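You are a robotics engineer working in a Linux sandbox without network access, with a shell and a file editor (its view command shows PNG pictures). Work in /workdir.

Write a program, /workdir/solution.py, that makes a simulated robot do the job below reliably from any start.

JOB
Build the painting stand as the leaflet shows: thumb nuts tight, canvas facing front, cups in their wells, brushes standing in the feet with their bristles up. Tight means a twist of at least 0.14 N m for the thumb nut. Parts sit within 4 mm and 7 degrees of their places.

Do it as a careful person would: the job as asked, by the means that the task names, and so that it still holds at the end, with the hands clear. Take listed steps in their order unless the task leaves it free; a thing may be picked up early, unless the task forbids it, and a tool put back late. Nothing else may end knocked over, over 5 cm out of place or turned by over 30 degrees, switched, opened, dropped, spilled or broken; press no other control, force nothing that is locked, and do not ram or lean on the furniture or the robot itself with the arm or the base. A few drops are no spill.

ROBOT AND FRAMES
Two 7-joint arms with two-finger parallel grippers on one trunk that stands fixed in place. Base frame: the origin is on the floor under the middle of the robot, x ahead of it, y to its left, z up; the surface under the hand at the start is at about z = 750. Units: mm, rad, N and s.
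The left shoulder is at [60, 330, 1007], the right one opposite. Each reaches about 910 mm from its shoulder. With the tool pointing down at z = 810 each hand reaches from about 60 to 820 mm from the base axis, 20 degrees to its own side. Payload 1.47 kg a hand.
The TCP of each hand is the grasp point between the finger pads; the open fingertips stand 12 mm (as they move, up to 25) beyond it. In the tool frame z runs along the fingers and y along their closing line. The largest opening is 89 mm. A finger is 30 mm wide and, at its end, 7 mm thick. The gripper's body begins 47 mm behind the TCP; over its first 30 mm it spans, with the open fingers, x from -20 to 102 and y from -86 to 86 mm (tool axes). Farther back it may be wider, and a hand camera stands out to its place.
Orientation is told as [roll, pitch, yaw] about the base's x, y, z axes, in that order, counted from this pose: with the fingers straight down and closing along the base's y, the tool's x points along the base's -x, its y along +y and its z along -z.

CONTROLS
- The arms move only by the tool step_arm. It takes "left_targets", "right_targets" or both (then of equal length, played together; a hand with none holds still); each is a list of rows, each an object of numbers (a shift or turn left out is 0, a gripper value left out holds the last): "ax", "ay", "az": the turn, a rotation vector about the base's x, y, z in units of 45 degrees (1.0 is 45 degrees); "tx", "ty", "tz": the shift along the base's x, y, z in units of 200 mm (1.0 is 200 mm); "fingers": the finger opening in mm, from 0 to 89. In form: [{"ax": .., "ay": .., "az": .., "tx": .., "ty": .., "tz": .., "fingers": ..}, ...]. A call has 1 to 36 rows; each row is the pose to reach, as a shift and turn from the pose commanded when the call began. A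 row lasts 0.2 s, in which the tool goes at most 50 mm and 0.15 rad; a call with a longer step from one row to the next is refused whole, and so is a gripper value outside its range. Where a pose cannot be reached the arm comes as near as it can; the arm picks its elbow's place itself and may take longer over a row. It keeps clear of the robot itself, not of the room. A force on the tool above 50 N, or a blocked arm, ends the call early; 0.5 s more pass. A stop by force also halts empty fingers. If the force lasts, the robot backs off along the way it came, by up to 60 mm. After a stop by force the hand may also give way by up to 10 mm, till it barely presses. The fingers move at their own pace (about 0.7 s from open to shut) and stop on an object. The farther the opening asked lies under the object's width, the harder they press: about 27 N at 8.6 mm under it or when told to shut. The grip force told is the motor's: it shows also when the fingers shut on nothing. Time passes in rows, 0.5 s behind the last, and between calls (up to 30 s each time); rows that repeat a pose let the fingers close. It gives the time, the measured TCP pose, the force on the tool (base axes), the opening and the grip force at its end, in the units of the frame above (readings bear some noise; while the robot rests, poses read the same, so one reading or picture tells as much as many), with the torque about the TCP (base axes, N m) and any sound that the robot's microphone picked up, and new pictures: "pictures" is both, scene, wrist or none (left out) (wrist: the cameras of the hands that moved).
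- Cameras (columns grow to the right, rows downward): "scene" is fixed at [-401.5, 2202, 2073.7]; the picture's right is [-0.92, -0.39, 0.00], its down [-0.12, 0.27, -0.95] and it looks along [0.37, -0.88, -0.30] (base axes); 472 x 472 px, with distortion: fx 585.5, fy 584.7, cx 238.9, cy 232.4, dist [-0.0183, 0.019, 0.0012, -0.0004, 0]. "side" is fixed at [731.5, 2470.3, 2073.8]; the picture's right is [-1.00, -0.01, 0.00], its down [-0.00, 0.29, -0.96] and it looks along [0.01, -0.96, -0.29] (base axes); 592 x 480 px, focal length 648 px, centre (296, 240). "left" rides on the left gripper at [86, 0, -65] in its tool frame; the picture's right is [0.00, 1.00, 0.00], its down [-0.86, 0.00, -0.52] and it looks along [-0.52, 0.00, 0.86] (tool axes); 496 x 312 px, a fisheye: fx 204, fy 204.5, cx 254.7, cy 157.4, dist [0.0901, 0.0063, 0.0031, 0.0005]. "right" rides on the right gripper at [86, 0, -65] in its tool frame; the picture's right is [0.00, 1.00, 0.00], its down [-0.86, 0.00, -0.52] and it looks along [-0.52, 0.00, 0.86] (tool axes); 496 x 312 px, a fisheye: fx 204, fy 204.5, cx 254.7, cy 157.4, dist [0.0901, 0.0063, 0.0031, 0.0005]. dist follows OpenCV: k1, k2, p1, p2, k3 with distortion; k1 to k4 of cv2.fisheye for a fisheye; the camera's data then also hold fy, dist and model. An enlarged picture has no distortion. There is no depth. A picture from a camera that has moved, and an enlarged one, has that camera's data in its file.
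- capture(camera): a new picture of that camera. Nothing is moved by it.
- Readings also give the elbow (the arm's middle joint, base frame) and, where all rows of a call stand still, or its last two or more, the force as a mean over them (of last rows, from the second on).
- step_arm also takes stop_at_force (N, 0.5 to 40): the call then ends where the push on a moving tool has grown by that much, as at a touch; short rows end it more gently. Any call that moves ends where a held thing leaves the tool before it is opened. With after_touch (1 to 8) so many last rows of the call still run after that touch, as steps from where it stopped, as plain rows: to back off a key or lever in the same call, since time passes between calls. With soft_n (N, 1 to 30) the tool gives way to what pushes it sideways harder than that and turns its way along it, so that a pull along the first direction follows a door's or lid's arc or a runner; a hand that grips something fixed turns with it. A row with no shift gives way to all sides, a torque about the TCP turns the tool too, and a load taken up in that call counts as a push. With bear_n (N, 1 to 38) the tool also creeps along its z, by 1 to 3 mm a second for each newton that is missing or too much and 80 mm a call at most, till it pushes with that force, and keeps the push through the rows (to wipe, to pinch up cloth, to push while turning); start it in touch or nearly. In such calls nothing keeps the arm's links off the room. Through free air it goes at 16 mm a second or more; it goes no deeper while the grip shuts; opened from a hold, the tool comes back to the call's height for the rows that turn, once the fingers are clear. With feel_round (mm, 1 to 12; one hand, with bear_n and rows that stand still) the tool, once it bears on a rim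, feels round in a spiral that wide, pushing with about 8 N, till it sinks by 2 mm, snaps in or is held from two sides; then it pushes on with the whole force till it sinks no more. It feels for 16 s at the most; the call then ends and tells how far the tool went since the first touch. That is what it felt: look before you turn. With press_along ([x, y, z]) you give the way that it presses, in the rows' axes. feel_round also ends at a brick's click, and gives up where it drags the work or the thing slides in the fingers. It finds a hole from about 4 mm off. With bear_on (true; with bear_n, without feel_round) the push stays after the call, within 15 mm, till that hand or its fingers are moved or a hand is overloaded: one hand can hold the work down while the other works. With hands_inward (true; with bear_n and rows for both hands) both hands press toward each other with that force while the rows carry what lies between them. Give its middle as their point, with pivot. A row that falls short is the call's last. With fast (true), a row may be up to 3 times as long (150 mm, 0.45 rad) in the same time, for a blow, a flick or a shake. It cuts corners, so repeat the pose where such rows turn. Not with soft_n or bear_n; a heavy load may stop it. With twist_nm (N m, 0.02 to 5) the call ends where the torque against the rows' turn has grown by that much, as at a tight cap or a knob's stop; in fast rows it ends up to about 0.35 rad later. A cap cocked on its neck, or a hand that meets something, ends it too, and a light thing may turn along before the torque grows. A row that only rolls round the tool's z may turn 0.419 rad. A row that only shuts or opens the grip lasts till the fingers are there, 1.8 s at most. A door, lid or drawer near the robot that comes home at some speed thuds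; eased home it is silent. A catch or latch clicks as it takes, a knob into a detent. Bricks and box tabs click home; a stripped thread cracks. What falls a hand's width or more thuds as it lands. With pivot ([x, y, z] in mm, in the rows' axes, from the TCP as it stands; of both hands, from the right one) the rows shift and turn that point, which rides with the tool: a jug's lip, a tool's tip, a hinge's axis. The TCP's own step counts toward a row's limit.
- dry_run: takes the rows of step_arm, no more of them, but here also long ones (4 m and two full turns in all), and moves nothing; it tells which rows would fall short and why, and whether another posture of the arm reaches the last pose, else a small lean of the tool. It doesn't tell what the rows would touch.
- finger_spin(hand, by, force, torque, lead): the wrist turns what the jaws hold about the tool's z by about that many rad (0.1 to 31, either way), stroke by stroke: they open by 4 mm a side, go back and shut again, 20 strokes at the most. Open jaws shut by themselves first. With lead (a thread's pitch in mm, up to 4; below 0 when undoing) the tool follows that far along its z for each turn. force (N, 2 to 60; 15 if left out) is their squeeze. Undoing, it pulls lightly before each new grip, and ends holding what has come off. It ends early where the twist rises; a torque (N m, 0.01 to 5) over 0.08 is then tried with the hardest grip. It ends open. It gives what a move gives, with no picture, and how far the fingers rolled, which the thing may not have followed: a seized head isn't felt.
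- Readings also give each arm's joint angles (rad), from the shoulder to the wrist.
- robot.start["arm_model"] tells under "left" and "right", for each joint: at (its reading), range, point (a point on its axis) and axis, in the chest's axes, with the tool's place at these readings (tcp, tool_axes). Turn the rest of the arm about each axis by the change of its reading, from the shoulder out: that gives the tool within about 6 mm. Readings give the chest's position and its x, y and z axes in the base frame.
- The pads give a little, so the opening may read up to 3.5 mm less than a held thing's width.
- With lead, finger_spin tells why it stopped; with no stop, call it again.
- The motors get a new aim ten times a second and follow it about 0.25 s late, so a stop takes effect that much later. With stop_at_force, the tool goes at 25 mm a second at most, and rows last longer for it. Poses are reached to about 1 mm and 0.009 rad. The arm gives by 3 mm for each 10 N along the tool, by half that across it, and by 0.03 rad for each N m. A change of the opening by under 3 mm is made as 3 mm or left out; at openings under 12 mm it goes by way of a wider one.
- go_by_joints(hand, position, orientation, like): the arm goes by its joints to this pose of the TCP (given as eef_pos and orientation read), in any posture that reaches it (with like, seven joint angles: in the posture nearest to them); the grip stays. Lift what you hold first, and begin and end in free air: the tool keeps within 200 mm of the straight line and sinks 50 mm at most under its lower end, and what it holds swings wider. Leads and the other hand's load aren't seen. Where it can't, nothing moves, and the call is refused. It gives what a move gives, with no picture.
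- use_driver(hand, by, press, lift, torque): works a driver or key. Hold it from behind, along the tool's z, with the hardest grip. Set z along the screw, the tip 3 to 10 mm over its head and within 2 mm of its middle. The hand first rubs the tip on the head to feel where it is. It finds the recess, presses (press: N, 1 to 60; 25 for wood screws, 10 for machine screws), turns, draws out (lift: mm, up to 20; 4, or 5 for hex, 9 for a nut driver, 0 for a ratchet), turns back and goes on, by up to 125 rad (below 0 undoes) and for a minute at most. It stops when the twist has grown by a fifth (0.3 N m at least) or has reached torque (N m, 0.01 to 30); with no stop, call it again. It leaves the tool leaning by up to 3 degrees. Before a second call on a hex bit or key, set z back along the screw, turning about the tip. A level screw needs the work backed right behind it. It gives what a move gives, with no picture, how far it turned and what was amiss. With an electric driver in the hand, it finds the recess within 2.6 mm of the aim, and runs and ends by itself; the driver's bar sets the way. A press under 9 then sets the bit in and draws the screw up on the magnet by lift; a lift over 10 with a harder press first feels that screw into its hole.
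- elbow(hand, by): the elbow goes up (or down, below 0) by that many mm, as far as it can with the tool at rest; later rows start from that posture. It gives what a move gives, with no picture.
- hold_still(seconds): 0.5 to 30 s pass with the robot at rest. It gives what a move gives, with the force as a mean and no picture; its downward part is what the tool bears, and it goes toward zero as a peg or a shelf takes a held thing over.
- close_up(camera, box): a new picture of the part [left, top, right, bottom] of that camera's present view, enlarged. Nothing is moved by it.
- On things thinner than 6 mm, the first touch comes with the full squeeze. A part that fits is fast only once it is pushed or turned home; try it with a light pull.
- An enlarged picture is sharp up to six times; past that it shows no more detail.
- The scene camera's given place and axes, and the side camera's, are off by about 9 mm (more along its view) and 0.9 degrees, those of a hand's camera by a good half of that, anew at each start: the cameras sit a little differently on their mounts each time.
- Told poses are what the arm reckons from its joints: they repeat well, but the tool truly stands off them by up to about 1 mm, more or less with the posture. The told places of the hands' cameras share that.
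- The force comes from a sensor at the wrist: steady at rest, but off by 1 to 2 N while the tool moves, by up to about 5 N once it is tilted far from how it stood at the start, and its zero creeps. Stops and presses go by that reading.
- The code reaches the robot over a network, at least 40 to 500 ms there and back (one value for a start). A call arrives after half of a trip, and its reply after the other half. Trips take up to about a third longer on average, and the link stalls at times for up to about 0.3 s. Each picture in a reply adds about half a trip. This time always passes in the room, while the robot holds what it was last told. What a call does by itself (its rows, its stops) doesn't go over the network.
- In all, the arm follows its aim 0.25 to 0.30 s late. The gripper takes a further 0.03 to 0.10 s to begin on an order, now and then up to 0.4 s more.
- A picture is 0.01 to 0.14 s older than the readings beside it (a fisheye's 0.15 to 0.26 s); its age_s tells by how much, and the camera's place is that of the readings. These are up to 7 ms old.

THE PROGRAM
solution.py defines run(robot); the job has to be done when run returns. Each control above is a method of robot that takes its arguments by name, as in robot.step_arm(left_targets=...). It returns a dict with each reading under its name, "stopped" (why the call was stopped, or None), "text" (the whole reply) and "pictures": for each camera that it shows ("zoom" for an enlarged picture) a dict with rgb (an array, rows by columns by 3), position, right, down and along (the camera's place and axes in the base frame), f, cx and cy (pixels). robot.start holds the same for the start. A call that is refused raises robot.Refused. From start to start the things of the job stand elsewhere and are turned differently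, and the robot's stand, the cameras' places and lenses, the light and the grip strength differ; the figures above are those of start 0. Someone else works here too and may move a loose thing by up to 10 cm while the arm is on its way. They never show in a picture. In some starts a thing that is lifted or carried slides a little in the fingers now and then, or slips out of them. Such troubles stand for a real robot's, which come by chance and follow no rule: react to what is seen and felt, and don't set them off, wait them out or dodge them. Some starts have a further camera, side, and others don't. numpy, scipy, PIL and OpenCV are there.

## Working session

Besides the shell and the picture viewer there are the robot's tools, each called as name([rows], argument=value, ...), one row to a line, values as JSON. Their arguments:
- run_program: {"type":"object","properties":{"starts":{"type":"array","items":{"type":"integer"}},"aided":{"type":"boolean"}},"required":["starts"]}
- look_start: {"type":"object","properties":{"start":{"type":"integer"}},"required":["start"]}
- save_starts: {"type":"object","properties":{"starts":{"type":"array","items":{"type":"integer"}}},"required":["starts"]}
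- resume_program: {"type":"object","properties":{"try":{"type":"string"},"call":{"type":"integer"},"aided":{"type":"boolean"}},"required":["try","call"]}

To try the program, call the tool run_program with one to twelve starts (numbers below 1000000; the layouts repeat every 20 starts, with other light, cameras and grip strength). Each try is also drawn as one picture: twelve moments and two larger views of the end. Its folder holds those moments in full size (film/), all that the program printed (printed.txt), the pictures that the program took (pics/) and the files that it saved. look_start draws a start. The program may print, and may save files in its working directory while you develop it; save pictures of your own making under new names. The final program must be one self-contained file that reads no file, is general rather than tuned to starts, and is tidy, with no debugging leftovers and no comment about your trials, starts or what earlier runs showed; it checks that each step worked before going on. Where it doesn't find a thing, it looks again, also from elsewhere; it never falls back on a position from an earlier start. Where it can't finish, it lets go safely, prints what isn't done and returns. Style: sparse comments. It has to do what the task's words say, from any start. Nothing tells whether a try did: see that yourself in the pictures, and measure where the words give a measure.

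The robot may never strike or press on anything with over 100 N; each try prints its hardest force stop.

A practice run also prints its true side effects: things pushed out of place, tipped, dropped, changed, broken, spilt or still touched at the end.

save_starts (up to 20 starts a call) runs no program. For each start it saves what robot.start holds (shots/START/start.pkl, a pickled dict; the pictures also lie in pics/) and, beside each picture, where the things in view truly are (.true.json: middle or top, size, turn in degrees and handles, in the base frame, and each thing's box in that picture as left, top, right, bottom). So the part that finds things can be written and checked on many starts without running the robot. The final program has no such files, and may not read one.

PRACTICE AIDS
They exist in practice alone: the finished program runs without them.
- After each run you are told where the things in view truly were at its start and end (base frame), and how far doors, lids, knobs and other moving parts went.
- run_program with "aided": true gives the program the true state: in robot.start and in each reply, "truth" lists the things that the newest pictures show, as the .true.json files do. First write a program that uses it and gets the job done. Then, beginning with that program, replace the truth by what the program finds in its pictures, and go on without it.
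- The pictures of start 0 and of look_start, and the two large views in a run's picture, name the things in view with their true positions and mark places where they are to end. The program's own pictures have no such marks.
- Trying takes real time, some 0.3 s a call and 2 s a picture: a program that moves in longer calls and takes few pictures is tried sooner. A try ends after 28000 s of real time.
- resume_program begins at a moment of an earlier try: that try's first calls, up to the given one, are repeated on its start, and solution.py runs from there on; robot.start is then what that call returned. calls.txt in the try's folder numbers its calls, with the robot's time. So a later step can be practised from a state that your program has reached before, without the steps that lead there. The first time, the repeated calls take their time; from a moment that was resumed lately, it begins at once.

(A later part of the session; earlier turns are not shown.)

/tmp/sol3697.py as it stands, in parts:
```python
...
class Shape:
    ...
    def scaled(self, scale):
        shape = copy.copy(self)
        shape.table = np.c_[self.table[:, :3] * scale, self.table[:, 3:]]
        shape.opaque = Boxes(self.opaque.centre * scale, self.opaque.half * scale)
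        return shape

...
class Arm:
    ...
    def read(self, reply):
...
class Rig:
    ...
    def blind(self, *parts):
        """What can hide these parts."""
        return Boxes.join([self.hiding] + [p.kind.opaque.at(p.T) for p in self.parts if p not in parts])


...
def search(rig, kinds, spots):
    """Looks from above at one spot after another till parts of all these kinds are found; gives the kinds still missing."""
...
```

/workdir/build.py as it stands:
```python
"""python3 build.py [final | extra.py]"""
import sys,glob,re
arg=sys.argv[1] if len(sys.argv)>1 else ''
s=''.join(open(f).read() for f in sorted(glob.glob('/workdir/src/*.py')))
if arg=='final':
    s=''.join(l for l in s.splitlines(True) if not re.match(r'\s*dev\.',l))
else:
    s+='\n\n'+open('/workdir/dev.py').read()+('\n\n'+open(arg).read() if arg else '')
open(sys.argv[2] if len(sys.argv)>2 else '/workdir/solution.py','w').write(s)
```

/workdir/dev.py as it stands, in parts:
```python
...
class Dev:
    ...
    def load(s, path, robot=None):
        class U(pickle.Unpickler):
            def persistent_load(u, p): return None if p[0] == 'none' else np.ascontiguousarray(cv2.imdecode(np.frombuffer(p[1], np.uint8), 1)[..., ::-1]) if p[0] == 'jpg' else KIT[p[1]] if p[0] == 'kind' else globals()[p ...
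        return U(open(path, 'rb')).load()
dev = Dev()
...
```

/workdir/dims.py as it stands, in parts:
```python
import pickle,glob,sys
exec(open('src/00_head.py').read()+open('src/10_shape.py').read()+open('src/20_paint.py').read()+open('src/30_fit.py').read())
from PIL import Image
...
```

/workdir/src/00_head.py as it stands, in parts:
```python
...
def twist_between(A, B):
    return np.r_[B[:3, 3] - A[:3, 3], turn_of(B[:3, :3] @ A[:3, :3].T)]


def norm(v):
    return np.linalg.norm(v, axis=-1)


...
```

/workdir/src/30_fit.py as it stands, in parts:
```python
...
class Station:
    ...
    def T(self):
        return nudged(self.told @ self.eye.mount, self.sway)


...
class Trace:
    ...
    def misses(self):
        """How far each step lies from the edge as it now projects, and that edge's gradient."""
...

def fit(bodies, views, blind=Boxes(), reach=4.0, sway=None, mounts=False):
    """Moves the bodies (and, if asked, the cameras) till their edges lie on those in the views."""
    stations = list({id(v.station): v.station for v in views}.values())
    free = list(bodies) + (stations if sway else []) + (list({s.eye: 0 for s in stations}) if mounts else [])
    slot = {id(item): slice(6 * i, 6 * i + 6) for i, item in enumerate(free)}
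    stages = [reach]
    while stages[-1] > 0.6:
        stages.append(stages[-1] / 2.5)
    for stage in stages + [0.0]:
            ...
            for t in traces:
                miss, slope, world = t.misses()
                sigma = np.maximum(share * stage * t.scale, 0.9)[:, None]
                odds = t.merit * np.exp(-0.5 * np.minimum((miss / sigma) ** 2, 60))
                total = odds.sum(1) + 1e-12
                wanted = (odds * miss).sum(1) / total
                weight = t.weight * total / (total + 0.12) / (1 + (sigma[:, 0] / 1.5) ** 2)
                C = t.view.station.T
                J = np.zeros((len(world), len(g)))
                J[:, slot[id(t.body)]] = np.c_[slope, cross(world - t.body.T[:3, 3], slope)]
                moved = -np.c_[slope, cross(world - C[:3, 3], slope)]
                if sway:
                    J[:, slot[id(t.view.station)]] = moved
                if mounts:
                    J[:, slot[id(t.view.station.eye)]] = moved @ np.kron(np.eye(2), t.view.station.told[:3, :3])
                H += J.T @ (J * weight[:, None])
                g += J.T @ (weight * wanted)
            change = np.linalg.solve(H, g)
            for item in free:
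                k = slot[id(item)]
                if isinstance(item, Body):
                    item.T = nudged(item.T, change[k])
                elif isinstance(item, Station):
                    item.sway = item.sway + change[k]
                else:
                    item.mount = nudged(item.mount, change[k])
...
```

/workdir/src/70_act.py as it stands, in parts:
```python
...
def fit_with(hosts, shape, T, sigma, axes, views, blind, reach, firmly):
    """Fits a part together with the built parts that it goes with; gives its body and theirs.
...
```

```bash
cd /workdir && cat src/50_plan.py
```

```text
# ---------------------------------------------------------------- planning

LIFT, HOVER = 40.0, 20.0


class Part:
    """A part where it was last seen. It is sure if no other way of lying suits the pictures."""

    def __init__(self, kind, T):
        self.kind, self.T, self.lift = kind, T, LIFT
        self.built = self.flat = self.sure = self.inspected = False
        self.failed = []

    def found_at(self, body):
        self.T, self.flat = body.T, body.flat
        self.sure = body.score > SURE and body.lead > 0.05 * body.count

    @property
    def boxes(self):
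        return self.kind.solid.at(self.T)

    @property
    def place(self):
        return self.T[:3, 3]


class Room:
    """All that one arm has to keep clear of. The other arm counts at the given postures."""

    def __init__(self, arm, without=(), postures=None):
        self.arm, other = arm, arm.other
        self.things = Boxes.join([arm.rig.fixed, arm.rig.props]
                                 + [p.boxes for p in arm.rig.parts if p not in without and p is not arm.load])
        self.boxes, self.balls, self.radii = self.things, np.zeros((0, 3)), np.zeros(0)
        postures = [other.q] if postures is None else postures
        if len(postures):
            poses, balls = other.chain.spheres(np.array(postures))
            self.boxes += placed(other.boxes, poses)
            self.balls, self.radii = balls.reshape(-1, 3), np.tile(Chain.RADII, len(poses))

    def links(self, q):
        """How far the links stay from it all, per posture."""
        balls = self.arm.chain.spheres(q)[1][:, 4:]
        radii = Chain.RADII[4:]
        gap = (self.boxes.distance(balls.reshape(-1, 3)).min(1).reshape(len(balls), -1) - radii).min(1)
        mutual = norm(balls[:, :, None] - self.balls) - radii[:, None] - self.radii
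        return np.minimum(gap, mutual.min((1, 2), initial=99) - 10)

    def gaps(self, q, body):
        """How far the links, and the boxes that ride on the tool, stay from it all and from the arm itself."""
        poses, balls = self.arm.chain.spheres(q)
        local = (balls[:, :11] - poses[:, None, :3, 3]) @ poses[:, :3, :3]
        own = body.distance(local.reshape(-1, 3)).min(1).reshape(len(q), -1) - Chain.RADII[:11] + 10
        gap = np.minimum(np.minimum(self.links(q) - 5, own.min(1)), gaps_at(body, poses, self.boxes).min(1))
        if len(self.balls):
            local = (self.balls - poses[:, None, :3, 3]) @ poses[:, :3, :3]
            theirs = body.distance(local.reshape(-1, 3)).min(1).reshape(len(q), -1) - self.radii - 8
            gap = np.minimum(gap, theirs.min(1))
        return gap


def route(arm, goal, room):
    """Postures that lead to the goal by straight moves of the joints, or None."""
    chain, body = arm.chain, arm.boxes
    ends = np.array([arm.q, goal])
    ends_at = chain.forward(ends)[0]
    end_gaps = room.gaps(ends, body)
    reach = norm(body.corners()).max()
    low = np.minimum(ends_at[:, :2, 3].min(0) - 30, arm.rig.middle[:2] - (150, 450))
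    high = np.maximum(ends_at[:, :2, 3].max(0) + 30, arm.rig.middle[:2] + (150, 450))

    def clear(q):
        poses = chain.forward(q)[0]
        off = norm(poses[:, None, :3, 3] - ends_at[:, :3, 3])
        need = np.minimum((np.minimum(end_gaps - 1, 0.7 * end_gaps) + 0.15 * off).min(1), 20)
        over_table = ((poses[:, :2, 3] > low) & (poses[:, :2, 3] < high)).all(1)
        return (room.gaps(q, body) > need) & (over_table | (arm.load is None))

    def passable(a, b):
        poses, balls = chain.spheres(np.linspace(a, b, 7))
        length = max(norm(np.diff(balls, axis=0)).sum(0).max(), norm(np.diff(poses[:, :3, 3], axis=0)).sum()
                     + reach * sum(norm(twist_between(A, B)[3:]) for A, B in zip(poses, poses[1:])))
        q = np.linspace(a, b, int(length / 14) + 3)[1:-1]
        return all(clear(part).all() for part in (q[2::5], q) if len(part))

    nodes, known = ends, {}
    random = np.random.default_rng(0)
    for scatter in (0, 0.15, 0.35, 0.7, None):
        cost = np.abs((nodes[:, None] - nodes) * (1, 1, 1, 1, 0.7, 0.7, 0.5)).max(2) + 0.25 * norm(nodes[:, None] - nodes) + 0.6
        for _ in range(250):
            for (i, j), good in known.items():
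                if not good:
                    cost[i, j] = cost[j, i] = 0
            before = dijkstra(cost, indices=1, return_predecessors=True)[1]
            if before[0] < 0:
                break
            path = [0]
            while path[-1] != 1:
                path.append(before[path[-1]])
            for edge in zip(path, path[1:]):
                if edge not in known:
                    known[edge] = passable(*nodes[list(edge)])
                if not known[edge]:
                    break
            else:
                return nodes[path[1:]]
        if scatter is None:
            return None
        q = np.repeat(np.linspace(arm.q, goal, 5), 8, 0)
        q = np.clip(q + scatter * random.normal(size=q.shape), chain.low + 0.15, chain.high - 0.15)
        poses = chain.forward(q)[0]
        poses[:, :3, 3] += np.tile([(0, 0, 40), (0, 0, 90), (0, 0, 160), (-30, 0, 240), (-70, 0, 40), (-90, 0, 140),
                                    (-30, 110 * arm.side, 60), (-60, 200 * arm.side, 150)], (5, 1))
        q = np.clip(chain.solve(poses, q, 8)[0], chain.low + 0.1, chain.high - 0.1)
        nodes = np.r_[nodes, q[clear(q)]]


def travel(arm, goal):
    path = route(arm, goal, Room(arm))
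    if path is None:
        raise NoWay(f'the {arm.name} arm finds no free way')
    for q in path:
        pieces = int(np.abs((q - arm.q) * (1, 1, 1, 1, 0.7, 0.7, 0.35)).max() / 1.0) + 1
        for stop in np.linspace(arm.q, q, pieces + 1)[1:]:
            if arm.swing(stop):
                raise Trouble(f'the {arm.name} arm was stopped on its way')


def reachable(arm, poses, room, near):
    """For each pose the postures that keep the links clear, with their costs."""
    q, cost = arm.chain.postures(poses, near)
    found = np.isfinite(cost)
    if found.any():
        gap = room.links(q[found])
        cost[found] += np.where(gap > 12, np.maximum(40 - gap, 0) / 30, np.inf)
    return q, cost


def strides(q, near):
    return np.abs(q - near) @ (0.25, 0.25, 0.2, 0.2, 0.15, 0.15, 0.06)


def sphere_of_eyes(elevations, distances, step=22.5):
    return np.array([d * np.array([np.cos(e) * np.cos(a), np.cos(e) * np.sin(a), np.sin(e)])
                     for d in distances for e in np.array(elevations) * DEG for a in np.arange(0, 360, step) * DEG])


def vantages(arm, spot, eyes, costs, room, sights=None):
    """Postures, best first, that put the camera at one of the eyes and show the spot."""
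    order = np.argsort(costs)[:70]
    poses, total = [], []
    for k in order[np.isfinite(costs[order])]:
        along = unit(spot - eyes[k])
        right = unit(cross(Z, along))
        for roll in (0, 35, -35, 80, -80, 180):
            for dip in (0, -22):
                camera = np.c_[right, cross(along, right), along] @ turn(roll * DEG * Z) @ turn(dip * DEG * X)
                poses.append(pose(eyes[k], camera) @ inv(CAMERA))
                total.append(costs[k] + 0.002 * abs(roll) + 0.005 * abs(dip))
    if not poses:
        return
    poses, total = np.array(poses), np.array(total)
    total += 0.6 * angle(poses[:, :3, 2], -Z) ** 2
    body = hand_boxes(OPEN)
    found = []
    for batch in np.array_split(np.argsort(total), len(total) // 40 + 1):
        batch = batch[gaps_at(body, poses[batch], room.boxes).min(1) > 18]
        if sights is not None:
            batch = [k for k in batch if blind_boxes(OPEN).at(poses[k]).hides(sights, apply(poses[k], CAMERA[:3, 3])).mean() < 0.3]
        if len(batch):
            q, cost = reachable(arm, poses[batch], room, arm.q)
            cost += strides(q, arm.q)
            best = cost.argmin(1)
            q, cost = q[np.arange(len(q)), best], 0.5 * cost.min(1) + total[batch]
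            found += [(c, p) for c, p, gap in zip(cost, q, room.gaps(q, body)) if np.isfinite(c) and gap > 12]
        if len(found) >= 16:
            yield from (p for _, p in sorted(found, key=lambda f: f[0]))
            found = []
    yield from (p for _, p in sorted(found, key=lambda f: f[0]))


def in_sight(part, spots, radius, eyes, blind):
    """Per eye, how much of the part's edges near the spots is in view."""
    amounts = []
    for eye in eyes:
        P, _, out, weight, kind = part.kind.seen_from(apply(inv(part.T), eye), 600)
        P = apply(part.T, P + 0.3 * out)
        near = norm(P[:, None] - spots).min(1) < radius
        amounts.append((weight * np.where(kind == 1, 0.3, 1))[near][~blind.hides(P[near], eye)].sum())
    return np.array(amounts)


def grid_on(faces, axis, spacing, most):
    """Points in the middle plane of a pinch."""
    points = []
    for centre, half in zip(faces.centre, faces.half):
        counts = [1 if k == axis else int(min(2 * h / spacing, most)) // 2 * 2 + 1 for k, h in enumerate(half)]
        points += [centre + half * p for p in itertools.product(*[(2 * np.arange(n) + 1) / n - 1 for n in counts])]
    return np.array(points)


@functools.cache
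def grasps_of(kind):
    """Tool poses in the part's frame, with widths, middles of the touch, and costs."""
    found = []
    for axis, faces in kind.pinches:
        across, u, v = np.roll(np.eye(3), -axis, 0)
        width = 2 * faces.half[0, axis]
        patch, sites = grid_on(faces, axis, 1.5, 70), grid_on(faces, axis, 10, 24)
        patch = patch[::len(patch) // 1200 * 2 + 1]
        if len(sites) > 45:
            sites = grid_on(faces, axis, 18, 8)
        for t in np.arange(0, 360, 7.5 if len(sites) < 10 else 15) * DEG:
            along = np.cos(t) * u + np.sin(t) * v
            tips = (sites[:, None] + np.array([-6, -3, 0, 3, 6, 10, 14])[:, None] * along).reshape(-1, 3)
            depth, aside = (tips @ along)[:, None] - patch @ along, (tips @ cross(across, along))[:, None] - patch @ cross(across, along)
            touch = (depth > 0) & (depth < 30) & (np.abs(aside) < 15)
            count = touch.sum(1) + 1e-9
            middle = touch @ patch / count[:, None]
            lever = np.sqrt(np.maximum(touch @ norm(patch) ** 2 / count - norm(middle) ** 2, 0.01))
            bite, lopsided = (touch * depth).sum(1) / count, np.abs((touch * aside).sum(1)) / count
            cost = 4 / lever + 3 / (bite + 0.01) + (lopsided / 11) ** 2
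            good = (count > 2) & (bite > 1.3)
            for k in np.nonzero(good & (cost < cost[good].min(initial=9) + 2))[0]:
                found += [(pose(tips[k] - tip_of(width) * along, np.c_[cross(s * across, along), s * across, along]),
                           width, middle[k], cost[k] + 0.5 * kind.weight * norm(middle[k]) / lever[k]) for s in (1, -1)]
    poses, widths, middles, costs = (np.array(c) for c in zip(*found))
    free = gaps_at(PALM, poses, kind.solid, 8).min(1) > 5
    for width in np.unique(widths):
        free[widths == width] &= gaps_at(finger_boxes(width + 6)[:4], poses[widths == width], kind.solid, 3).min(1) > 1.7
    return poses[free], widths[free], middles[free], costs[free]


def opening_for(width):
    return width + 10


def hand_costs(poses, widths, boxes):
    """What it costs to have the open hand this close to the boxes; endless where it would touch."""
    costs = np.zeros(len(poses))
    for width in np.unique(widths):
        which = np.nonzero(widths == width)[0]
        body = hand_boxes(opening_for(width))
        for some, least, fine in ((slice(0, 2), 1.2, 4.0), (slice(2, 4), 1.5, 5.0), (slice(4, None), 4.0, 14.0)):
            which = which[np.isfinite(costs[which])]
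            gap = gaps_at(body[some], poses[which], boxes, fine).min(1, initial=fine)
            costs[which] += np.where(gap > least, ((fine - gap) / (fine - least)) ** 2, np.inf)
    return costs


class Plan:
    """How one arm takes a part and brings it to a goal that it nears from above by the stroke."""

    def __init__(self, arm, part, start, grasp, width, goal, stroke):
        self.arm, self.part, self.start, self.grasp = arm, part, start, grasp
        self.width, self.goal, self.stroke = width, goal, stroke
        self.pick = self.pick_way = self.put = self.put_way = self.cost = None

    @property
    def shut(self):
        return max(self.width - 9, 0)

    def can_pick(self, room):
        at = self.start @ self.grasp
        self.pick_way = self.way_out(room, self.start, self.part.lift)
        if self.pick_way is not None:
            self.pick = posture_for(room, [pose(self.pick_way) @ at, at, raised(at, self.part.lift)], self.arm.q)
        return self.pick is not None

    def can_put(self, room, near):
        at = self.goal @ self.grasp
        self.put, self.put_way = None, self.way_out(room, self.goal, self.stroke + HOVER)
        if self.put_way is not None:
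            hover = pose(self.goal[:3, :3] @ self.part.kind.aside) @ raised(at, self.stroke + HOVER)
            self.put = posture_for(room, [hover, raised(at, self.stroke), at, pose(self.put_way) @ at], near)
        return self.put is not None

    def way_out(self, room, T, rise):
        """A shift that takes the open hand clear of the part at T, if the hand can also rise with it from there."""
        at = T @ self.grasp
        sweep = np.array([at] + between(at, raised(at, rise), 15))
        if not np.isfinite(hand_costs(sweep, np.full(len(sweep), self.width), room.things)).all():
            return None
        back = -at[:3, 2]
        shifts = [45 * unit(w) for w in (back, back + Z, Z, back * (1, 1, 0) + 0.3 * Z, back * (1, 1, 0) + 1e-3 * Z)]
        poses = np.array([pose(s * shift) @ at for shift in shifts for s in (0.2, 0.45, 0.7, 1)])
        gaps = gaps_at(hand_boxes(opening_for(self.width)), poses, room.things + self.part.kind.solid.at(T), 10)
        gaps = gaps.min(1).reshape(len(shifts), -1)
        good = np.nonzero((gaps.min(1) > 1.0) & (gaps[:, -1] > 5))[0]
        return shifts[good[np.argmax(gaps[good, -1] - 0.3 * good)]] if len(good) else None


def best_plan(rig, part, goal, stroke=0.0):
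    """The best plan to bring the part to the goal, which is a seat if it has a stroke; or None."""
    kind = part.kind
    grasps, widths, middles, base = grasps_of(kind)
    turns = np.array(kind.turns)
    rooms = [Room(arm, [part], []) for arm in rig.arms]
    things = rooms[0].things
    ends = [part.T @ turns, goal @ turns]
    costs = []
    for frames in ends:
        tilt = np.arccos(np.clip(-frames[:, 2, :3] @ grasps[:, :3, 2].T, -1, 1))
        roll = np.abs(frames[:, 2, :3] @ grasps[:, :3, 1].T)
        costs.append(np.where((tilt < 91 * DEG) & (roll < 0.75), 0.7 * tilt ** 2 + 4 * roll ** 2, np.inf))
    if stroke:
        costs[1] += kind.fancy(turns[:, None] @ grasps, middles @ turns[:, :3, :3].transpose(0, 2, 1))
    tilt_bound = base + costs[0].min(0) + costs[1].min(0)
    for frames, cost, lifts in zip(ends, costs, ((0,), np.linspace(0, stroke, int(stroke / 45) + 2))):
        for lift in lifts:
            hopeful = base + costs[0].min(0) + costs[1].min(0) < min(tilt_bound.min() + 12, 99)
            i, g = np.nonzero(np.isfinite(cost) & hopeful)
            near = things[things.distance(frames[:, :3, 3]).min(0) < 330]
            cost[i, g] += hand_costs(raised(frames[i] @ grasps[g], lift), widths[g], near) * (0.3 if lift else 1)
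            cost[:, ~hopeful] = np.inf
    bound = base + costs[0].min(0) + costs[1].min(0)
    options = []
    for arm, room in zip(rig.arms, rooms):
        totals = []
        for frames, cost in zip(ends, costs):
            i, g = np.nonzero(np.isfinite(cost + bound))
            total = np.full(cost.shape, np.inf)
            if len(i):
                order = np.argsort(cost[i, g] + bound[g])
                i, g = i[order], g[order]
                poses = frames[i] @ grasps[g]
                keys = np.c_[poses[:, :3, 1:3].reshape(-1, 6) / 0.3, poses[:, :3, 3] / 90].round()
                _, first, group = np.unique(keys, axis=0, return_index=True, return_inverse=True)
                ease = np.full(len(first), np.inf)
                tried = np.argsort(first)[:110]
                ease[tried] = reachable(arm, poses[first[tried]], room, arm.q)[1].min(1)
                total[i, g] = cost[i, g] + 0.6 * ease[group.ravel()]
                for who, T in part.failed:
                    total[i, g] += 1.5 * (who is arm) * ((poses[:, :3, :3] * T[:3, :3]).sum((1, 2)) > 2.8)
            totals.append(total)
        for _ in range(3):
            i, j = totals[0].argmin(0), totals[1].argmin(0)
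            total = base + totals[0].min(0) + totals[1].min(0)
            options += [(total[g], room, g, i[g], j[g]) for g in np.argsort(total)[:60] if np.isfinite(total[g])]
            totals[1][j, np.arange(len(j))] = np.inf
    for cost, room, g, i, j in sorted(options, key=lambda o: o[0])[:120]:
        plan = Plan(room.arm, part, ends[0][i] @ inv(turns[j]), turns[j] @ grasps[g], widths[g], goal, stroke)
        if plan.can_pick(room) and plan.can_put(room, plan.pick):
            plan.cost = cost
            return plan
    return None


def posture_for(room, poses, near):
    """The best posture at the first pose from which rows can follow all the others."""
    arm = room.arm
    q, cost = reachable(arm, poses[0][None], room, near)
    q, cost = q[np.isfinite(cost)], cost[np.isfinite(cost)]
    if not len(q):
        return None
    path, good = arm.chain.follow([T for A, B in zip(poses, poses[1:]) for T in between(A, B)], q)
    good &= room.links(path.reshape(-1, 7)).reshape(len(q), -1).min(1) > 8
    cost = cost + strides(q, near) + 0.5 * arm.chain.strain(path).max(1)
    return q[np.where(good, cost, np.inf).argmin()] if good.any() else None
```

```bash
cd /workdir && cat src/60_look.py; cat sm.py off.py
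```

```text
# ---------------------------------------------------------------- looking

class Rig:
    """The robot and what it knows of the room."""

    def __init__(self, robot):
        self.robot = robot
        self.arms = [Arm(self, name, robot.start) for name in HANDS]
        self.parts, self.beam, self.props = [], None, Boxes()
        self.fixed = self.hiding = self.middle = None

    def furnish(self, clutter=0.0):
        """Sets out the board, the jig and the leaflet's easel around the beam, and unknown things up to that height."""
        self.middle = self.beam.place.copy()
        easel = Boxes.spans(((0, 60), (-235, 335), (0, 320))).at(pose((158, 0, -BOARD), turn(27 * DEG * Y)))
        around = Boxes.spans(((-127, 127), (-416, 426), (-30, 0)), ((-31, 31), (-47, 47), (-5, 12)),
                             ((-25, 25), (-127, 127), (-5, 12)), ((160, 380), (-235, 335), (-30, 0)),
                             ((230, 380), (-235, 335), (-30, 110)), ((-2000, 2000), (-2000, 2000), (-500, clutter - BOARD)))
        trunk = Boxes.spans(((-80, 60), (-70, 70), (700, 1560)), *[((-10, 130), (y - 70, y + 70), (700, 1000)) for y in (-330, 330)])
        level = pose(self.middle, turn(turn_of(self.beam.T)[2] * Z))
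        self.fixed = (around + easel).at(level) + trunk
        self.hiding = Boxes.spans(*[span for s in (-1, 1) for span in (((s * 25, s * 30), (-45, 45), (-5, 11)),
                                                                       ((-24, 24), (s * 121, s * 126), (-5, 11)))],
                                  ((-126, 126), (-415, 425), (-30, -1.5))).at(level)

    def ground(self, spot):
        """The height of the board or the table there."""
        x, y = apply(inv(self.beam.T), np.r_[spot[:2], self.middle[2]])[:2]
        return self.middle[2] - (0 if abs(x) < 127 and -416 < y < 426 else BOARD)

    def blind(self, *parts):
        """What can hide these parts."""
        return Boxes.join([self.hiding] + [p.kind.opaque.at(p.T) for p in self.parts if p not in parts])


TABLE, BOARD, CLUTTER, LEVEL = 750.0, 12.0, 112.0, 1e-5


def open_up(arm):
    """Opens the empty hand as far as there is room, which clears its camera's view."""
    boxes = Room(arm).boxes
    for opening in () if arm.load else (OPEN, 60.0, 40.0):
        if opening > arm.width + 8 and hand_boxes(opening).at(arm.T).gap(boxes) > 5:
            arm.grip(opening)


def park(arm):
    spot = np.array([300, 400 * arm.side, arm.rig.middle[2] + 330])
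    if norm(arm.T[:3, 3] - spot) < 30:
        return
    poses = np.array([pose(spot, turn(t * DEG * Z) @ TOOL_DOWN) for t in (0, 60, -60, 120, -120)])
    q, cost = reachable(arm, poses, Room(arm), arm.q)
    travel(arm, q.reshape(-1, 7)[(cost + 2 * strides(q, arm.q)).argmin()])
    open_up(arm)


def visit(arm, postures):
    """Goes to the first of the postures that a way leads to; tells whether there was one."""
    for q in itertools.islice(postures, 3):
        try:
            travel(arm, q)
            return True
        except NoWay:
            pass
    return False


def camera_axes(azimuth, elevation, roll=0, dip=0):
    """Of a camera that looks from that side and height (degrees), rolled and dipped."""
    a, e = azimuth * DEG, elevation * DEG
    along = -np.array([np.cos(e) * np.cos(a), np.cos(e) * np.sin(a), np.sin(e)])
    right = unit(cross(Z, along))
    return np.c_[right, cross(along, right), along] @ turn(roll * DEG * Z) @ turn(dip * DEG * X), along


def look_from(arm, cameras):
    """Puts the camera at one of these poses, by choice an early one; tells whether it could."""
    room = Room(arm)
    q, cost = reachable(arm, np.array(cameras) @ inv(CAMERA), room, arm.q)
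    q, cost = q.reshape(-1, 7), (cost + strides(q, arm.q) + np.arange(len(q))[:, None]).ravel()
    cost[room.gaps(q, arm.boxes) < 30] = np.inf
    return visit(arm, (q[k] for k in np.argsort(cost) if np.isfinite(cost[k])))


def find_beam(rig):
    """Finds the base beam; gives the arm that saw it best."""
    for spot in (None, (330, 200), (450, 130), (250, 300)):
        found = []
        for arm in rig.arms:
            if spot:
                arm.move(raised(arm.aim, max(TABLE + 380 - arm.aim[2, 3], 0)))
                arm.move(pose((spot[0], spot[1] * arm.side, TABLE + 380), TOOL_DOWN))
            view = arm.whole_view()
            for _, T in Chart([view], TABLE + BOARD + 14, (250, -400), (850, 400)).suggest(KIT['beam'], Z, lambda _: TABLE + BOARD, 4):
                T = T @ spin(np.pi * Z) if T[0, 0] < 0 else T
                beam, *ledges = [settled(KIT[name], T @ F, [view], Boxes(), 9, None, (12, 12, 2, 0.01, 0.01, 0.1)) for name, F in
                                 (('beam', np.eye(4)), ('ledge', pose(7 * Z)), ('ledge', pose(7 * Z, turn(np.pi * Z))))]
                if beam.score > max(0.7, *(ledge.score for ledge in ledges)):
                    found.append((beam.worth, pose(np.r_[beam.T[:2, 3], TABLE + BOARD], turn(turn_of(beam.T)[2] * Z)), arm))
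        dev.log('beam', [(round(float(w)), T[:3, 3].round().tolist(), a.name) for w, T, a in found])
        if found:
            _, T, arm = max(found, key=lambda f: f[0])
            rig.beam = Part(KIT['beam'], T)
            rig.beam.built = True
            rig.parts.append(rig.beam)
            rig.furnish(CLUTTER)
            return arm
    raise Trouble('the base beam is not in sight')


def calibrate(arm):
    """Finds how the camera sits on its mount and how it tints, from views of the beam from many sides."""
    rig = arm.rig
    beam, views = rig.beam, []
    halves = [Boxes.spans(((-24, 24), y, (0, BEAM_TOP))).corners() for y in ((-120, 0), (0, 120))]
    park(arm.other)
    for azimuth, *others in ((180, 85, 0, -20), (180, 35, 0, 0), (110, 40, 0, 0), (90, 88, 0, -20), (180, 70, 180, 0)):
        axes, along = camera_axes(arm.side * azimuth, *others)
        if look_from(arm, [pose(apply(beam.T, BEAM_TOP * Z) - far * along, axes) for far in (210, 250, 290)]):
            views += arm.close_ups(*[apply(beam.T, half) for half in halves])
            body = Body(beam.kind, beam.T, (8, 8, 1, LEVEL, LEVEL, 0.02))
            fit([body], views, rig.blind(beam), 12 if len(views) < 7 else 5, mounts=True)
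            beam.T = body.T
            dev.log('calibrate', arm.name, twist_between(np.eye(4), arm.eye.mount) * dev.K, beam.place, body.score)
    top = apply(beam.T, [(x, y, BEAM_TOP) for x in (-17, -12, 12, 17) for y in range(-80, 81, 10)])
    rgb = np.concatenate([view.sample(uv[view.inside(uv)][None])[0] for view in views
                          for uv in [view.project(top)] if view.inside(uv).any()] + [np.zeros((0, 3))])
    if (rgb[:, 0] < 240).sum() > 20:
        arm.eye.tint = np.median(chroma(rgb[rgb[:, 0] < 240], PAINTS['beech']), 1)
    body = Body(beam.kind, raised(beam.T, TABLE + BOARD - beam.place[2]), (8, 8, 0.5, LEVEL, LEVEL, 0.02))
    traces = fit([body], views, rig.blind(beam), 1.5, (0.4, 0.001), True)
    dev.draw('calibrate', traces, views)
    dev.log('calibrated', arm.name, twist_between(np.eye(4), arm.eye.mount) * dev.K, body.T[:3, 3], turn_of(body.T) * 1e3, body.score, arm.eye.tint)
    if len(views) < 6 or body.score < 0.6:
        raise Trouble(f'the {arm.name} camera could not be lined up on the base beam')
    beam.T = body.T
    rig.furnish(CLUTTER)


def overlook(arm, spot):
    """Views of the table around the spot from straight above; none if the arm can't get there."""
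    above = np.r_[spot[:2], arm.rig.middle[2]]
    cameras = [pose(above + shift, camera_axes(180 + yaw * arm.side, 89, 0, -18)[0])
               for shift in ((-20, 0, 430), (-60, 0, 400), (-120, 40 * arm.side, 380)) for yaw in (0, 25)]
    if not look_from(arm, cameras):
        return []
    return [arm.zoom(np.array([arm.lens['cx'] + column, row]), 60) for column in (-112, 0, 112) for row in (60, 172)]


def around(spot, radius):
    return spot + radius * np.r_[np.eye(3), -np.eye(3)]


def nearest_first(rig, spot):
    return sorted(rig.arms, key=lambda arm: norm(arm.chain.point[0] - spot))


def search(rig, kinds, spots):
    """Looks from above at one spot after another till parts of all these kinds are found; gives the kinds still missing."""
    kinds, sights = list(kinds), []
    for group in spots:
        for spot in group:
            for arm in nearest_first(rig, spot):
                park(arm.other)
                sights.append(overlook(arm, spot))
                if sights[-1]:
                    break
        dev.keep('survey', (rig, sights))
        for body in recognise(kinds, sights, rig):
            part = Part(body.shape, body.T)
            part.found_at(body)
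            rig.parts.append(part)
            kinds.remove(part.kind)
            dev.log('found', part.kind.name, part.place, body.T[2, :3], body.score, body.lead / body.count, part.flat, part.sure)
            if body.flat and apply(body.T, part.kind.solid.corners())[:, 2].min() > rig.middle[2] + part.kind.perch - 3:
                rig.props += part.kind.props_at(part.T)
        if not kinds:
            break
    return kinds


def whole_table(rig):
    return [[rig.middle + (x, y, 0) for x, y in group] for group in (
        ((0, 130), (0, 390), (0, -130), (0, -390)), ((170, -220), (170, -430)), ((170, 430), (-110, 250), (-110, -250)))]


def close_looks(rig, part, count=2):
    """Close-ups of a part from sides that show its outline and its holes."""
    spot, views, ways = part.place.copy(), [], []
    eyes = spot + sphere_of_eyes((35, 55, 80), (150 + 0.6 * norm(part.kind.high),))
    rims = apply(part.T, part.kind.table[part.kind.table[:, 13] > 0, :3])
    cost = np.zeros(len(eyes))
    for spots, radius in ((spot[None], 999), (rims, 1.5)) if len(rims) else ((spot[None], 999),):
        seen = in_sight(part, spots, radius, eyes, rig.blind(part))
        cost -= np.log((seen + 1) / (seen.max() + 1))
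    if part.kind.name == 'canvas':
        cost += 2 * unit(eyes - spot) @ part.T[:3, 0]
    for arm in nearest_first(rig, spot):
        if len(ways) < count:
            park(arm.other)
        while len(ways) < count:
            sameness = sum(4 * np.maximum(unit(eyes - spot) @ way - 0.6, 0) for way in ways)
            if not visit(arm, vantages(arm, spot, eyes, cost + sameness, Room(arm), part.boxes.corners())):
                break
            views += arm.close_ups(np.r_[part.boxes.corners(), around(spot, 35)])
            ways.append(unit(apply(arm.T, CAMERA[:3, 3]) - spot))
    return views


def inspect(rig, part):
    """Takes a close look at how a loose part lies; tells whether it is there."""
    views, blind = close_looks(rig, part), rig.blind(part)
    body = best_pose(part.kind, part.T, views, blind, (0.8, 0.003), True)
    body = grounded(body, views, blind, (0.8, 0.003), rig.ground)
    dev.draw('inspect', body.traces, views)
    dev.log('inspect', part.kind.name, twist_between(part.T, body.T) * dev.K, body.score, body.lead / (body.count + 1), body.flat)
    if body.score > LIKELY:
        part.found_at(body)
        part.sure = part.inspected = True
    return body.score > LIKELY
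"""python3 sm.py RUN [from-seat]: compact summary of each start's log"""
import sys,glob,re
for d in sorted(glob.glob(f'runs/{int(sys.argv[1]):03d}_start*'),key=lambda d:int(d.split('start')[1])):
    if len(sys.argv)>3 and d.split('start')[1] not in sys.argv[3].split(','): continue
    out=[];cur=d[5:]+':';on=len(sys.argv)<3 or sys.argv[2]=='-';last=''
    for l in open(d+'/log.txt'):
        m=re.match(r'\[(\d+) (\d+)s c(\d+)\] (.*)',l)
        if not m: continue
        n,t,c,x=m.groups();w=x.split();last=f'end #{n} {t}s cpu{c}'
        f=lambda s:re.sub(r'\s+',' ',s).replace('[ ','[').replace(' ]',']')
        if w[0]=='=====':
            if on or not out: out.append(cur)
            cur=f' #{n} '+' '.join(w[1:])+':'; on=on or sys.argv[2] in x
        elif w[0]=='plan': cur+=f' {w[2][0].upper()}'+('-DETOUR' if 'DETOUR' in x else '')
        elif w[0]=='take':
            if float(w[-1])<0.8: cur+=' take'+w[-1]
        elif w[0]=='down':
            if w[1]!='None': cur+=' DOWNSTOP'
        elif w[0]=='measure':
            s=re.search(r'\] (\d\.\d\d)',x[x.index(']')+1:]).group(1); cur+=' m' if float(s)>0.72 else ' m'+s[1:]
        elif w[0]=='watched':
            if w[1]!='True': cur+=' unwatched'
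        elif w[0]=='descent': cur+=f' d{float(w[3]):.1f}'+('' if w[1]=='True' else '~')
        elif w[0]=='wiggled': cur+=f' w{float(w[1]):.1f}'
        elif w[0]=='after':
            v=[float(a) for a in re.search(r'\[(.*?)\]',x).group(1).split()];s=max(eval(re.findall(r'\[.*?\]',x)[1]))
            cur+=' ok' if max(map(abs,v[:3]))<1 and max(map(abs,v[3:5]))<30 and s>0.7 else ' after[%.1f %.1f %.1f|%.0f %.0f %.0f]%.2f'%(*v,s)
        elif w[0] in('TROUBLE','STOPPED','REFUSED'): cur+=f' <#{n} '+f(x)[:110].replace('TROUBLE ','')+'>'
        elif w[0] in('inspect','search','set'): cur+=' '+w[0]
        elif w[0]=='spun': cur+=' spun('+f(' '.join(w[1:]))[:int(60)]+')'
    print('\n'.join(out+[cur,'  '+last]))
import os,sys,types,json,glob
os.environ['OMP_NUM_THREADS']=os.environ['OPENBLAS_NUM_THREADS']='1'
os.system('python3 /workdir/build.py "" /tmp/sol%d.py'%os.getpid());exec(compile(open('/tmp/sol%d.py'%os.getpid()).read(),'/tmp/sol%d.py'%os.getpid(),'exec'))
dev.file=None
K=(1,1,1,1e3,1e3,1e3)
NAMES={'canvas clamp':'clamp','canvas ledge':'ledge','cross foot':'foot','head rail':'rail','height block':'block','middle mast':'mast','oil dipper cup':'cup','short detail brush':'brush','small landscape canvas':'canvas','thick washer':'washer','upright post':'post'}
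def truth(i):
    seen={}
    for f in glob.glob(f'/workdir/shots/{i%20}/pics/*.true.json'):
        for t in json.load(open(f))['things']: seen[(NAMES.get(t['name'],t['name']),tuple(t['centre']))]=t
    out=[(n,np.array(c,float)) for n,c in seen]
    b=[c for n,c in out if n=='ledge'][0]+(33,-295,-7)
    return out+[('beam',b),('brush',b+(-111,0,10))]
def offline(i): return Rig(types.SimpleNamespace(start=pickle.load(open(f'/workdir/shots/{i}/start.pkl','rb'))))
```

```bash
cd /workdir && python3 - <<'E'
import re,numpy as np
t=open('runs/015_start3/texts.txt').read().split('\n#')
prev=None;out=[];oth=[]
for b in t:
    name=b.split()[1]
    m={h:re.search(h+r'_eef_pos: \[(.*?)\]',b) for h in('left','right')}
    if not m['left']: continue
    p={h:np.array(eval(m[h].group(1))) for h in m}
    if prev is not None:
        d=sorted(np.linalg.norm(p[h]-prev[1][h]) for h in p)
        if name=='hold_still': out.append((prev[0],round(d[1],1)))
        else: oth.append((prev[0],round(d[0],1)))
    prev=(name,p)
for n in('step_arm','go_by_joints'):
    print(n,'then hold',np.percentile([d for a,d in out if a==n] or [0],[50,90,100]),'other arm',np.percentile([d for a,d in oth if a==n],[50,90,99,100]))
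E
ls runs/015_start3/k*measure* | wc -l; python3 sm.py 15 clamp 3 | cut -c1-400; grep -n "=====" runs/015_start3/log.txt; tail -1 runs/015_start3/log.txt
```

```text
step_arm then hold [0.1 0.5 1.6] other arm [0.1 0.2 0.5 0.9]
go_by_joints then hold [0.3  0.46 0.5 ] other arm [0.2 0.6 1.2 1.5]
142
015_start3:
 #456 clamp: R m m m m d62.2 w62.1 d62.2 m m m d62.5 w62.4 d62.5 m m m d62.5 w62.5 d62.3 m m d62.8 w62.6 d61.5 m m m <#599 clamp the clamp does not go in> m set L m m m d63.1 w63.0 d62.9 m d63.2 w63.2 d63.3 m d62.9 w62.7 d62.8 m m d63.2 w63.2 d62.5 m m m <#716 clamp the clamp does not go in> m set R m m m m d62.7 w62.7 d62.7 m m m d62.5 w62.5 d62.2 m m m d62.2 w62.3 d61.7 m m m d62.7 w62.6 d62.1 m
  end #1603 1509s cpu159
32:[113 148s c55] ===== left foot
48:[162 206s c60] ===== right foot
69:[224 264s c63] ===== left post
88:[264 333s c74] ===== right post
100:[294 367s c77] ===== left block
114:[330 417s c83] ===== right block
128:[368 471s c87] ===== ledge
146:[420 525s c92] ===== canvas
158:[456 568s c95] ===== clamp
[1603 1509s c159] STOPPED the clamp could not be built in: the clamp does not go in
```

```bash
cd /workdir && cp -r src src_015 && python3 - <<'E'
import re
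def sub(f,a,b):
    s=open(f).read(); assert s.count(a)==1,(f,a,s.count(a)); open(f,'w').write(s.replace(a,b))
sub('src/30_fit.py','''                J = np.zeros((len(world), len(g)))
''','''                # The last column stands for blur and rounding, which make a thing look a little fat or thin.
                J = np.c_[np.zeros((len(world), len(g))), t.kind != 1]
''')
sub('src/30_fit.py','''                H += J.T @ (J * weight[:, None])
                g += J.T @ (weight * wanted)
''','''                N, pull = J.T @ (J * weight[:, None]), J.T @ (weight * wanted)
                fat = N[:-1, -1] / (N[-1, -1] + FAT)
                H += N[:-1, :-1] - np.outer(fat, N[-1, :-1])
                g += pull[:-1] - fat * pull[-1]
''')
sub('src/30_fit.py','def fit(bodies','FAT = 1.0\n\n\ndef fit(bodies')
E
cat > t_fat.py <<'E'
exec(open('off.py').read())
import collections
files=sorted(glob.glob(sys.argv[1]))[int(sys.argv[2]):int(sys.argv[3])]
for f in files:
    for FAT in (1e9,1.0):
        arm,hosts,views,reach=dev.load(f)
        part=arm.load; rig=arm.rig
        shape = part.kind.scaled((arm.width / 16, 1, 1)) if part.kind.name == 'canvas' else part.kind
        held,bodies=fit_with(hosts,shape,part.T,(1,.2,1,.002,.02,.002),arm.T[:3,:3],views,rig.blind(part,*hosts),reach,True)
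        fat=[]
        for b in [held]+bodies:
            v=[]
            for t in held.traces:
                if t.body is b:
                    m=t.misses()[0];k=np.abs(m).argmin(1);m=m[np.arange(len(m)),k]/t.scale;ok=(np.abs(m)<.6)&(t.kind==0)
                    v+=list(m[ok])
            fat.append(np.mean(v) if v else 0)
        print(f[-18:-12],len(views),part.kind.name,'%.2f'%held.score,twist_between(part.T,held.T)[:3].round(1),*[f'{(twist_between(p.T,b.T))[:3].round(1)} {b.score:.2f}' for p,b in zip(hosts,bodies)],np.round(fat,2))
E
ls runs/015_start3/k*measure* | head -40 | tr '\n' ' ' | sed 's/runs.015_start3.k//g; s/_measure.pkl//g'; python3 t_fat.py 'runs/015_start3/k0[2345]*measure*' 0 22
```

```text
0129 0139 0146 0153 0179 0189 0196 0208 0215 0239 0243 0254 0277 0285 0308 0315 0320 0345 0353 0358 0384 0394 0401 0408 0436 0447 0474 0484 0491 0498 0511 0518 0525 0538 0545 0552 0565 0572 0584 0591 /k0208 6 foot 0.94 [0.  0.  1.4] [-0.4 -0.5 -0.2] 0.96 [0.01 0.06]
/k0208 6 foot 0.94 [-0.4  0.   0.9] [-0.8 -0.2 -0.6] 0.96 [0.06 0.09]
/k0215 6 foot 0.94 [-0.4 -0.3 -0.3] [-0.2 -0.  -0.2] 0.96 [0.01 0.05]
/k0215 6 foot 0.95 [-0.6 -0.3 -0.5] [-0.4  0.1 -0.3] 0.96 [0.04 0.1 ]
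/k0239 2 post 0.91 [-0.4  0.1 -0.3] [ 1.3 -0.7  0.4] 0.91 [0.01 0.14]
/k0239 2 post 0.89 [-0.4  0.  -0.2] [ 1.3 -0.6 -0.1] 0.91 [-0.05  0.26]
/k0243 2 post 0.93 [ 0.4 -0.3 -0.2] [-0.1 -0.2 -0.4] 0.92 [-0.    0.11]
/k0243 2 post 0.91 [ 0.4 -0.3 -0.2] [-0.2 -0.2 -0.7] 0.92 [0.01 0.2 ]
/k0254 2 post 0.90 [ 0.  -0.1  0. ] [ 0.2 -0.1 -0.4] 0.73 [-0.01  0.14]
/k0254 2 post 0.88 [-0.  -0.1  0. ] [ 0.2 -0.  -0.6] 0.73 [0.   0.18]
/k0277 2 post 0.95 [ 0.8 -0.5 -0.2] [ 0.2 -0.8 -0.5] 0.94 [0.01 0.14]
/k0277 2 post 0.95 [ 0.8 -0.5 -0.2] [ 0.2 -0.7 -0.7] 0.94 [0.   0.19]
/k0285 4 post 0.88 [-0.2 -0.4 -1.9] [-0.1 -0.1  0.4] 0.90 [-0.04  0.02]
/k0285 4 post 0.87 [-0.3 -0.4 -2. ] [-0.1 -0.2  0.2] 0.88 [-0.03  0.09]
/k0308 2 block 0.96 [-0.8 -0.2 -0.1] [ 1.5  1.6 -1.2] 0.83 [-0.02  0.07]
/k0308 2 block 0.96 [-0.6 -0.2 -0.1] [0.2 1.6 0.1] 0.76 [-0.   -0.03]
/k0315 4 block 0.94 [-0.3  0.2 -0.2] [-2.3 -0.1  1.7] 0.81 [-0.    0.03]
/k0315 4 block 0.95 [-0.4  0.2 -0.2] [-2.5 -0.1  1.9] 0.81 [-0.07 -0.  ]
/k0320 4 block 0.95 [ 0.4  0.  -0. ] [ 0.1 -0.1  0. ] 0.80 [-0.02  0.02]
/k0320 4 block 0.95 [-0.2  0.1  0.1] [-0.5 -0.1  0.6] 0.76 [-0.12 -0.05]
/k0345 2 block 0.93 [-0.5 -0.7  0. ] [-0.3 -0.1  0.6] 0.80 [-0.   -0.06]
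/k0345 2 block 0.91 [-0.5 -0.7 -0.1] [-0.3  0.7  0.2] 0.82 [ 0.05 -0.04]
/k0353 4 block 0.87 [ 0.1 -0.8  0.1] [-0.3  0.1  0.3] 0.80 [ 0.02 -0.09]
/k0353 4 block 0.87 [ 0.1 -1.   0.1] [-0.3 -0.1  0.4] 0.80 [ 0.02 -0.09]
/k0358 4 block 0.87 [ 0.1 -0.2  0.1] [ 0.   0.  -0.1] 0.72 [ 0.02 -0.08]
/k0358 4 block 0.87 [ 0.1 -0.9  0.3] [ 0.  -0.6  0.3] 0.73 [-0.04 -0.06]
/k0384 3 ledge 0.97 [-0.3  0.2 -0.4] [0. 0. 0.] 0.00 [0. 0. 0.] 0.00 [-0.1  0.   0. ]
/k0384 3 ledge 0.97 [-0.2  0.2 -0.4] [0. 0. 0.] 0.00 [0. 0. 0.] 0.00 [-0.07  0.    0.  ]
/k0394 6 ledge 0.97 [-0.2  0.1  0.2] [-1.8  0.  -1.9] 0.91 [-1.7  0.1 -2.4] 0.81 [ 0.08 -0.05 -0.05]
/k0394 6 ledge 0.97 [-0.1  0.1  0.2] [-1.5 -0.  -1.7] 0.92 [ 0.6 -1.2 -1.1] 0.80 [ 0.14 -0.04 -0.09]
/k0401 6 ledge 0.95 [ 0.2 -0.2  0. ] [-0.9  0.2 -0.6] 0.91 [-1.1 -0.4 -0.7] 0.83 [ 0.07 -0.02 -0.03]
/k0401 6 ledge 0.95 [ 0.2 -0.2 -0. ] [-0.8  0.4 -0.6] 0.91 [ 1.  -1.6  0.2] 0.81 [ 0.13  0.   -0.08]
/k0408 6 ledge 0.96 [-0.   0.4 -0. ] [-0.2  0.5 -0.1] 0.90 [-0.2  0.5 -0. ] 0.84 [ 0.08 -0.01 -0.01]
/k0408 6 ledge 0.96 [ 0.   0.4 -0. ] [-0.2  0.9 -0.1] 0.90 [ 1.5 -0.4  0.8] 0.81 [ 0.15  0.02 -0.06]
/k0436 3 canvas 0.94 [-0.2  0.3  0.4] [-0.   0.8  1.2] 0.99 [0.03 0.12]
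/k0436 3 canvas 0.93 [-0.2  0.2  0.2] [-0.1  0.8  1.3] 0.99 [0.06 0.1 ]
/k0447 6 canvas 0.96 [-0.  -0.3 -0.2] [ 0.2 -0.5 -0.4] 0.97 [-0.04  0.1 ]
/k0447 6 canvas 0.91 [-0.1 -0.2 -0.4] [ 0.3 -0.5 -0.5] 0.96 [-0.09  0.1 ]
/k0474 3 clamp 0.97 [ 0.  -0.   0.3] [0. 0. 0.] 0.00 [0. 0. 0.] 0.00 [-0.06  0.    0.  ]
/k0474 3 clamp 0.98 [0.  0.  0.4] [0. 0. 0.] 0.00 [0. 0. 0.] 0.00 [-0.12  0.    0.  ]
/k0484 6 clamp 0.94 [-0.6  0.  -0.2] [ 2.2  2.2 -0.6] 0.73 [ 1.9  0.2 -2.9] 0.75 [-0.04 -0.11 -0.11]
/k0484 6 clamp 0.93 [-0.6  0.1 -0. ] [0.9 1.9 0.1] 0.71 [ 0.6  0.7 -2.3] 0.74 [-0.06 -0.15 -0.15]
/k0491 6 clamp 0.95 [-0.  -0.1 -0.4] [ 1.4  0.8 -0.5] 0.76 [ 1.4 -0.1 -0.5] 0.75 [-0.04 -0.06 -0.07]
/k0491 6 clamp 0.95 [-0.  -0.1 -0.2] [ 0.9  0.8 -0.2] 0.77 [ 1.   0.1 -0.2] 0.75 [-0.07 -0.08 -0.09]
```

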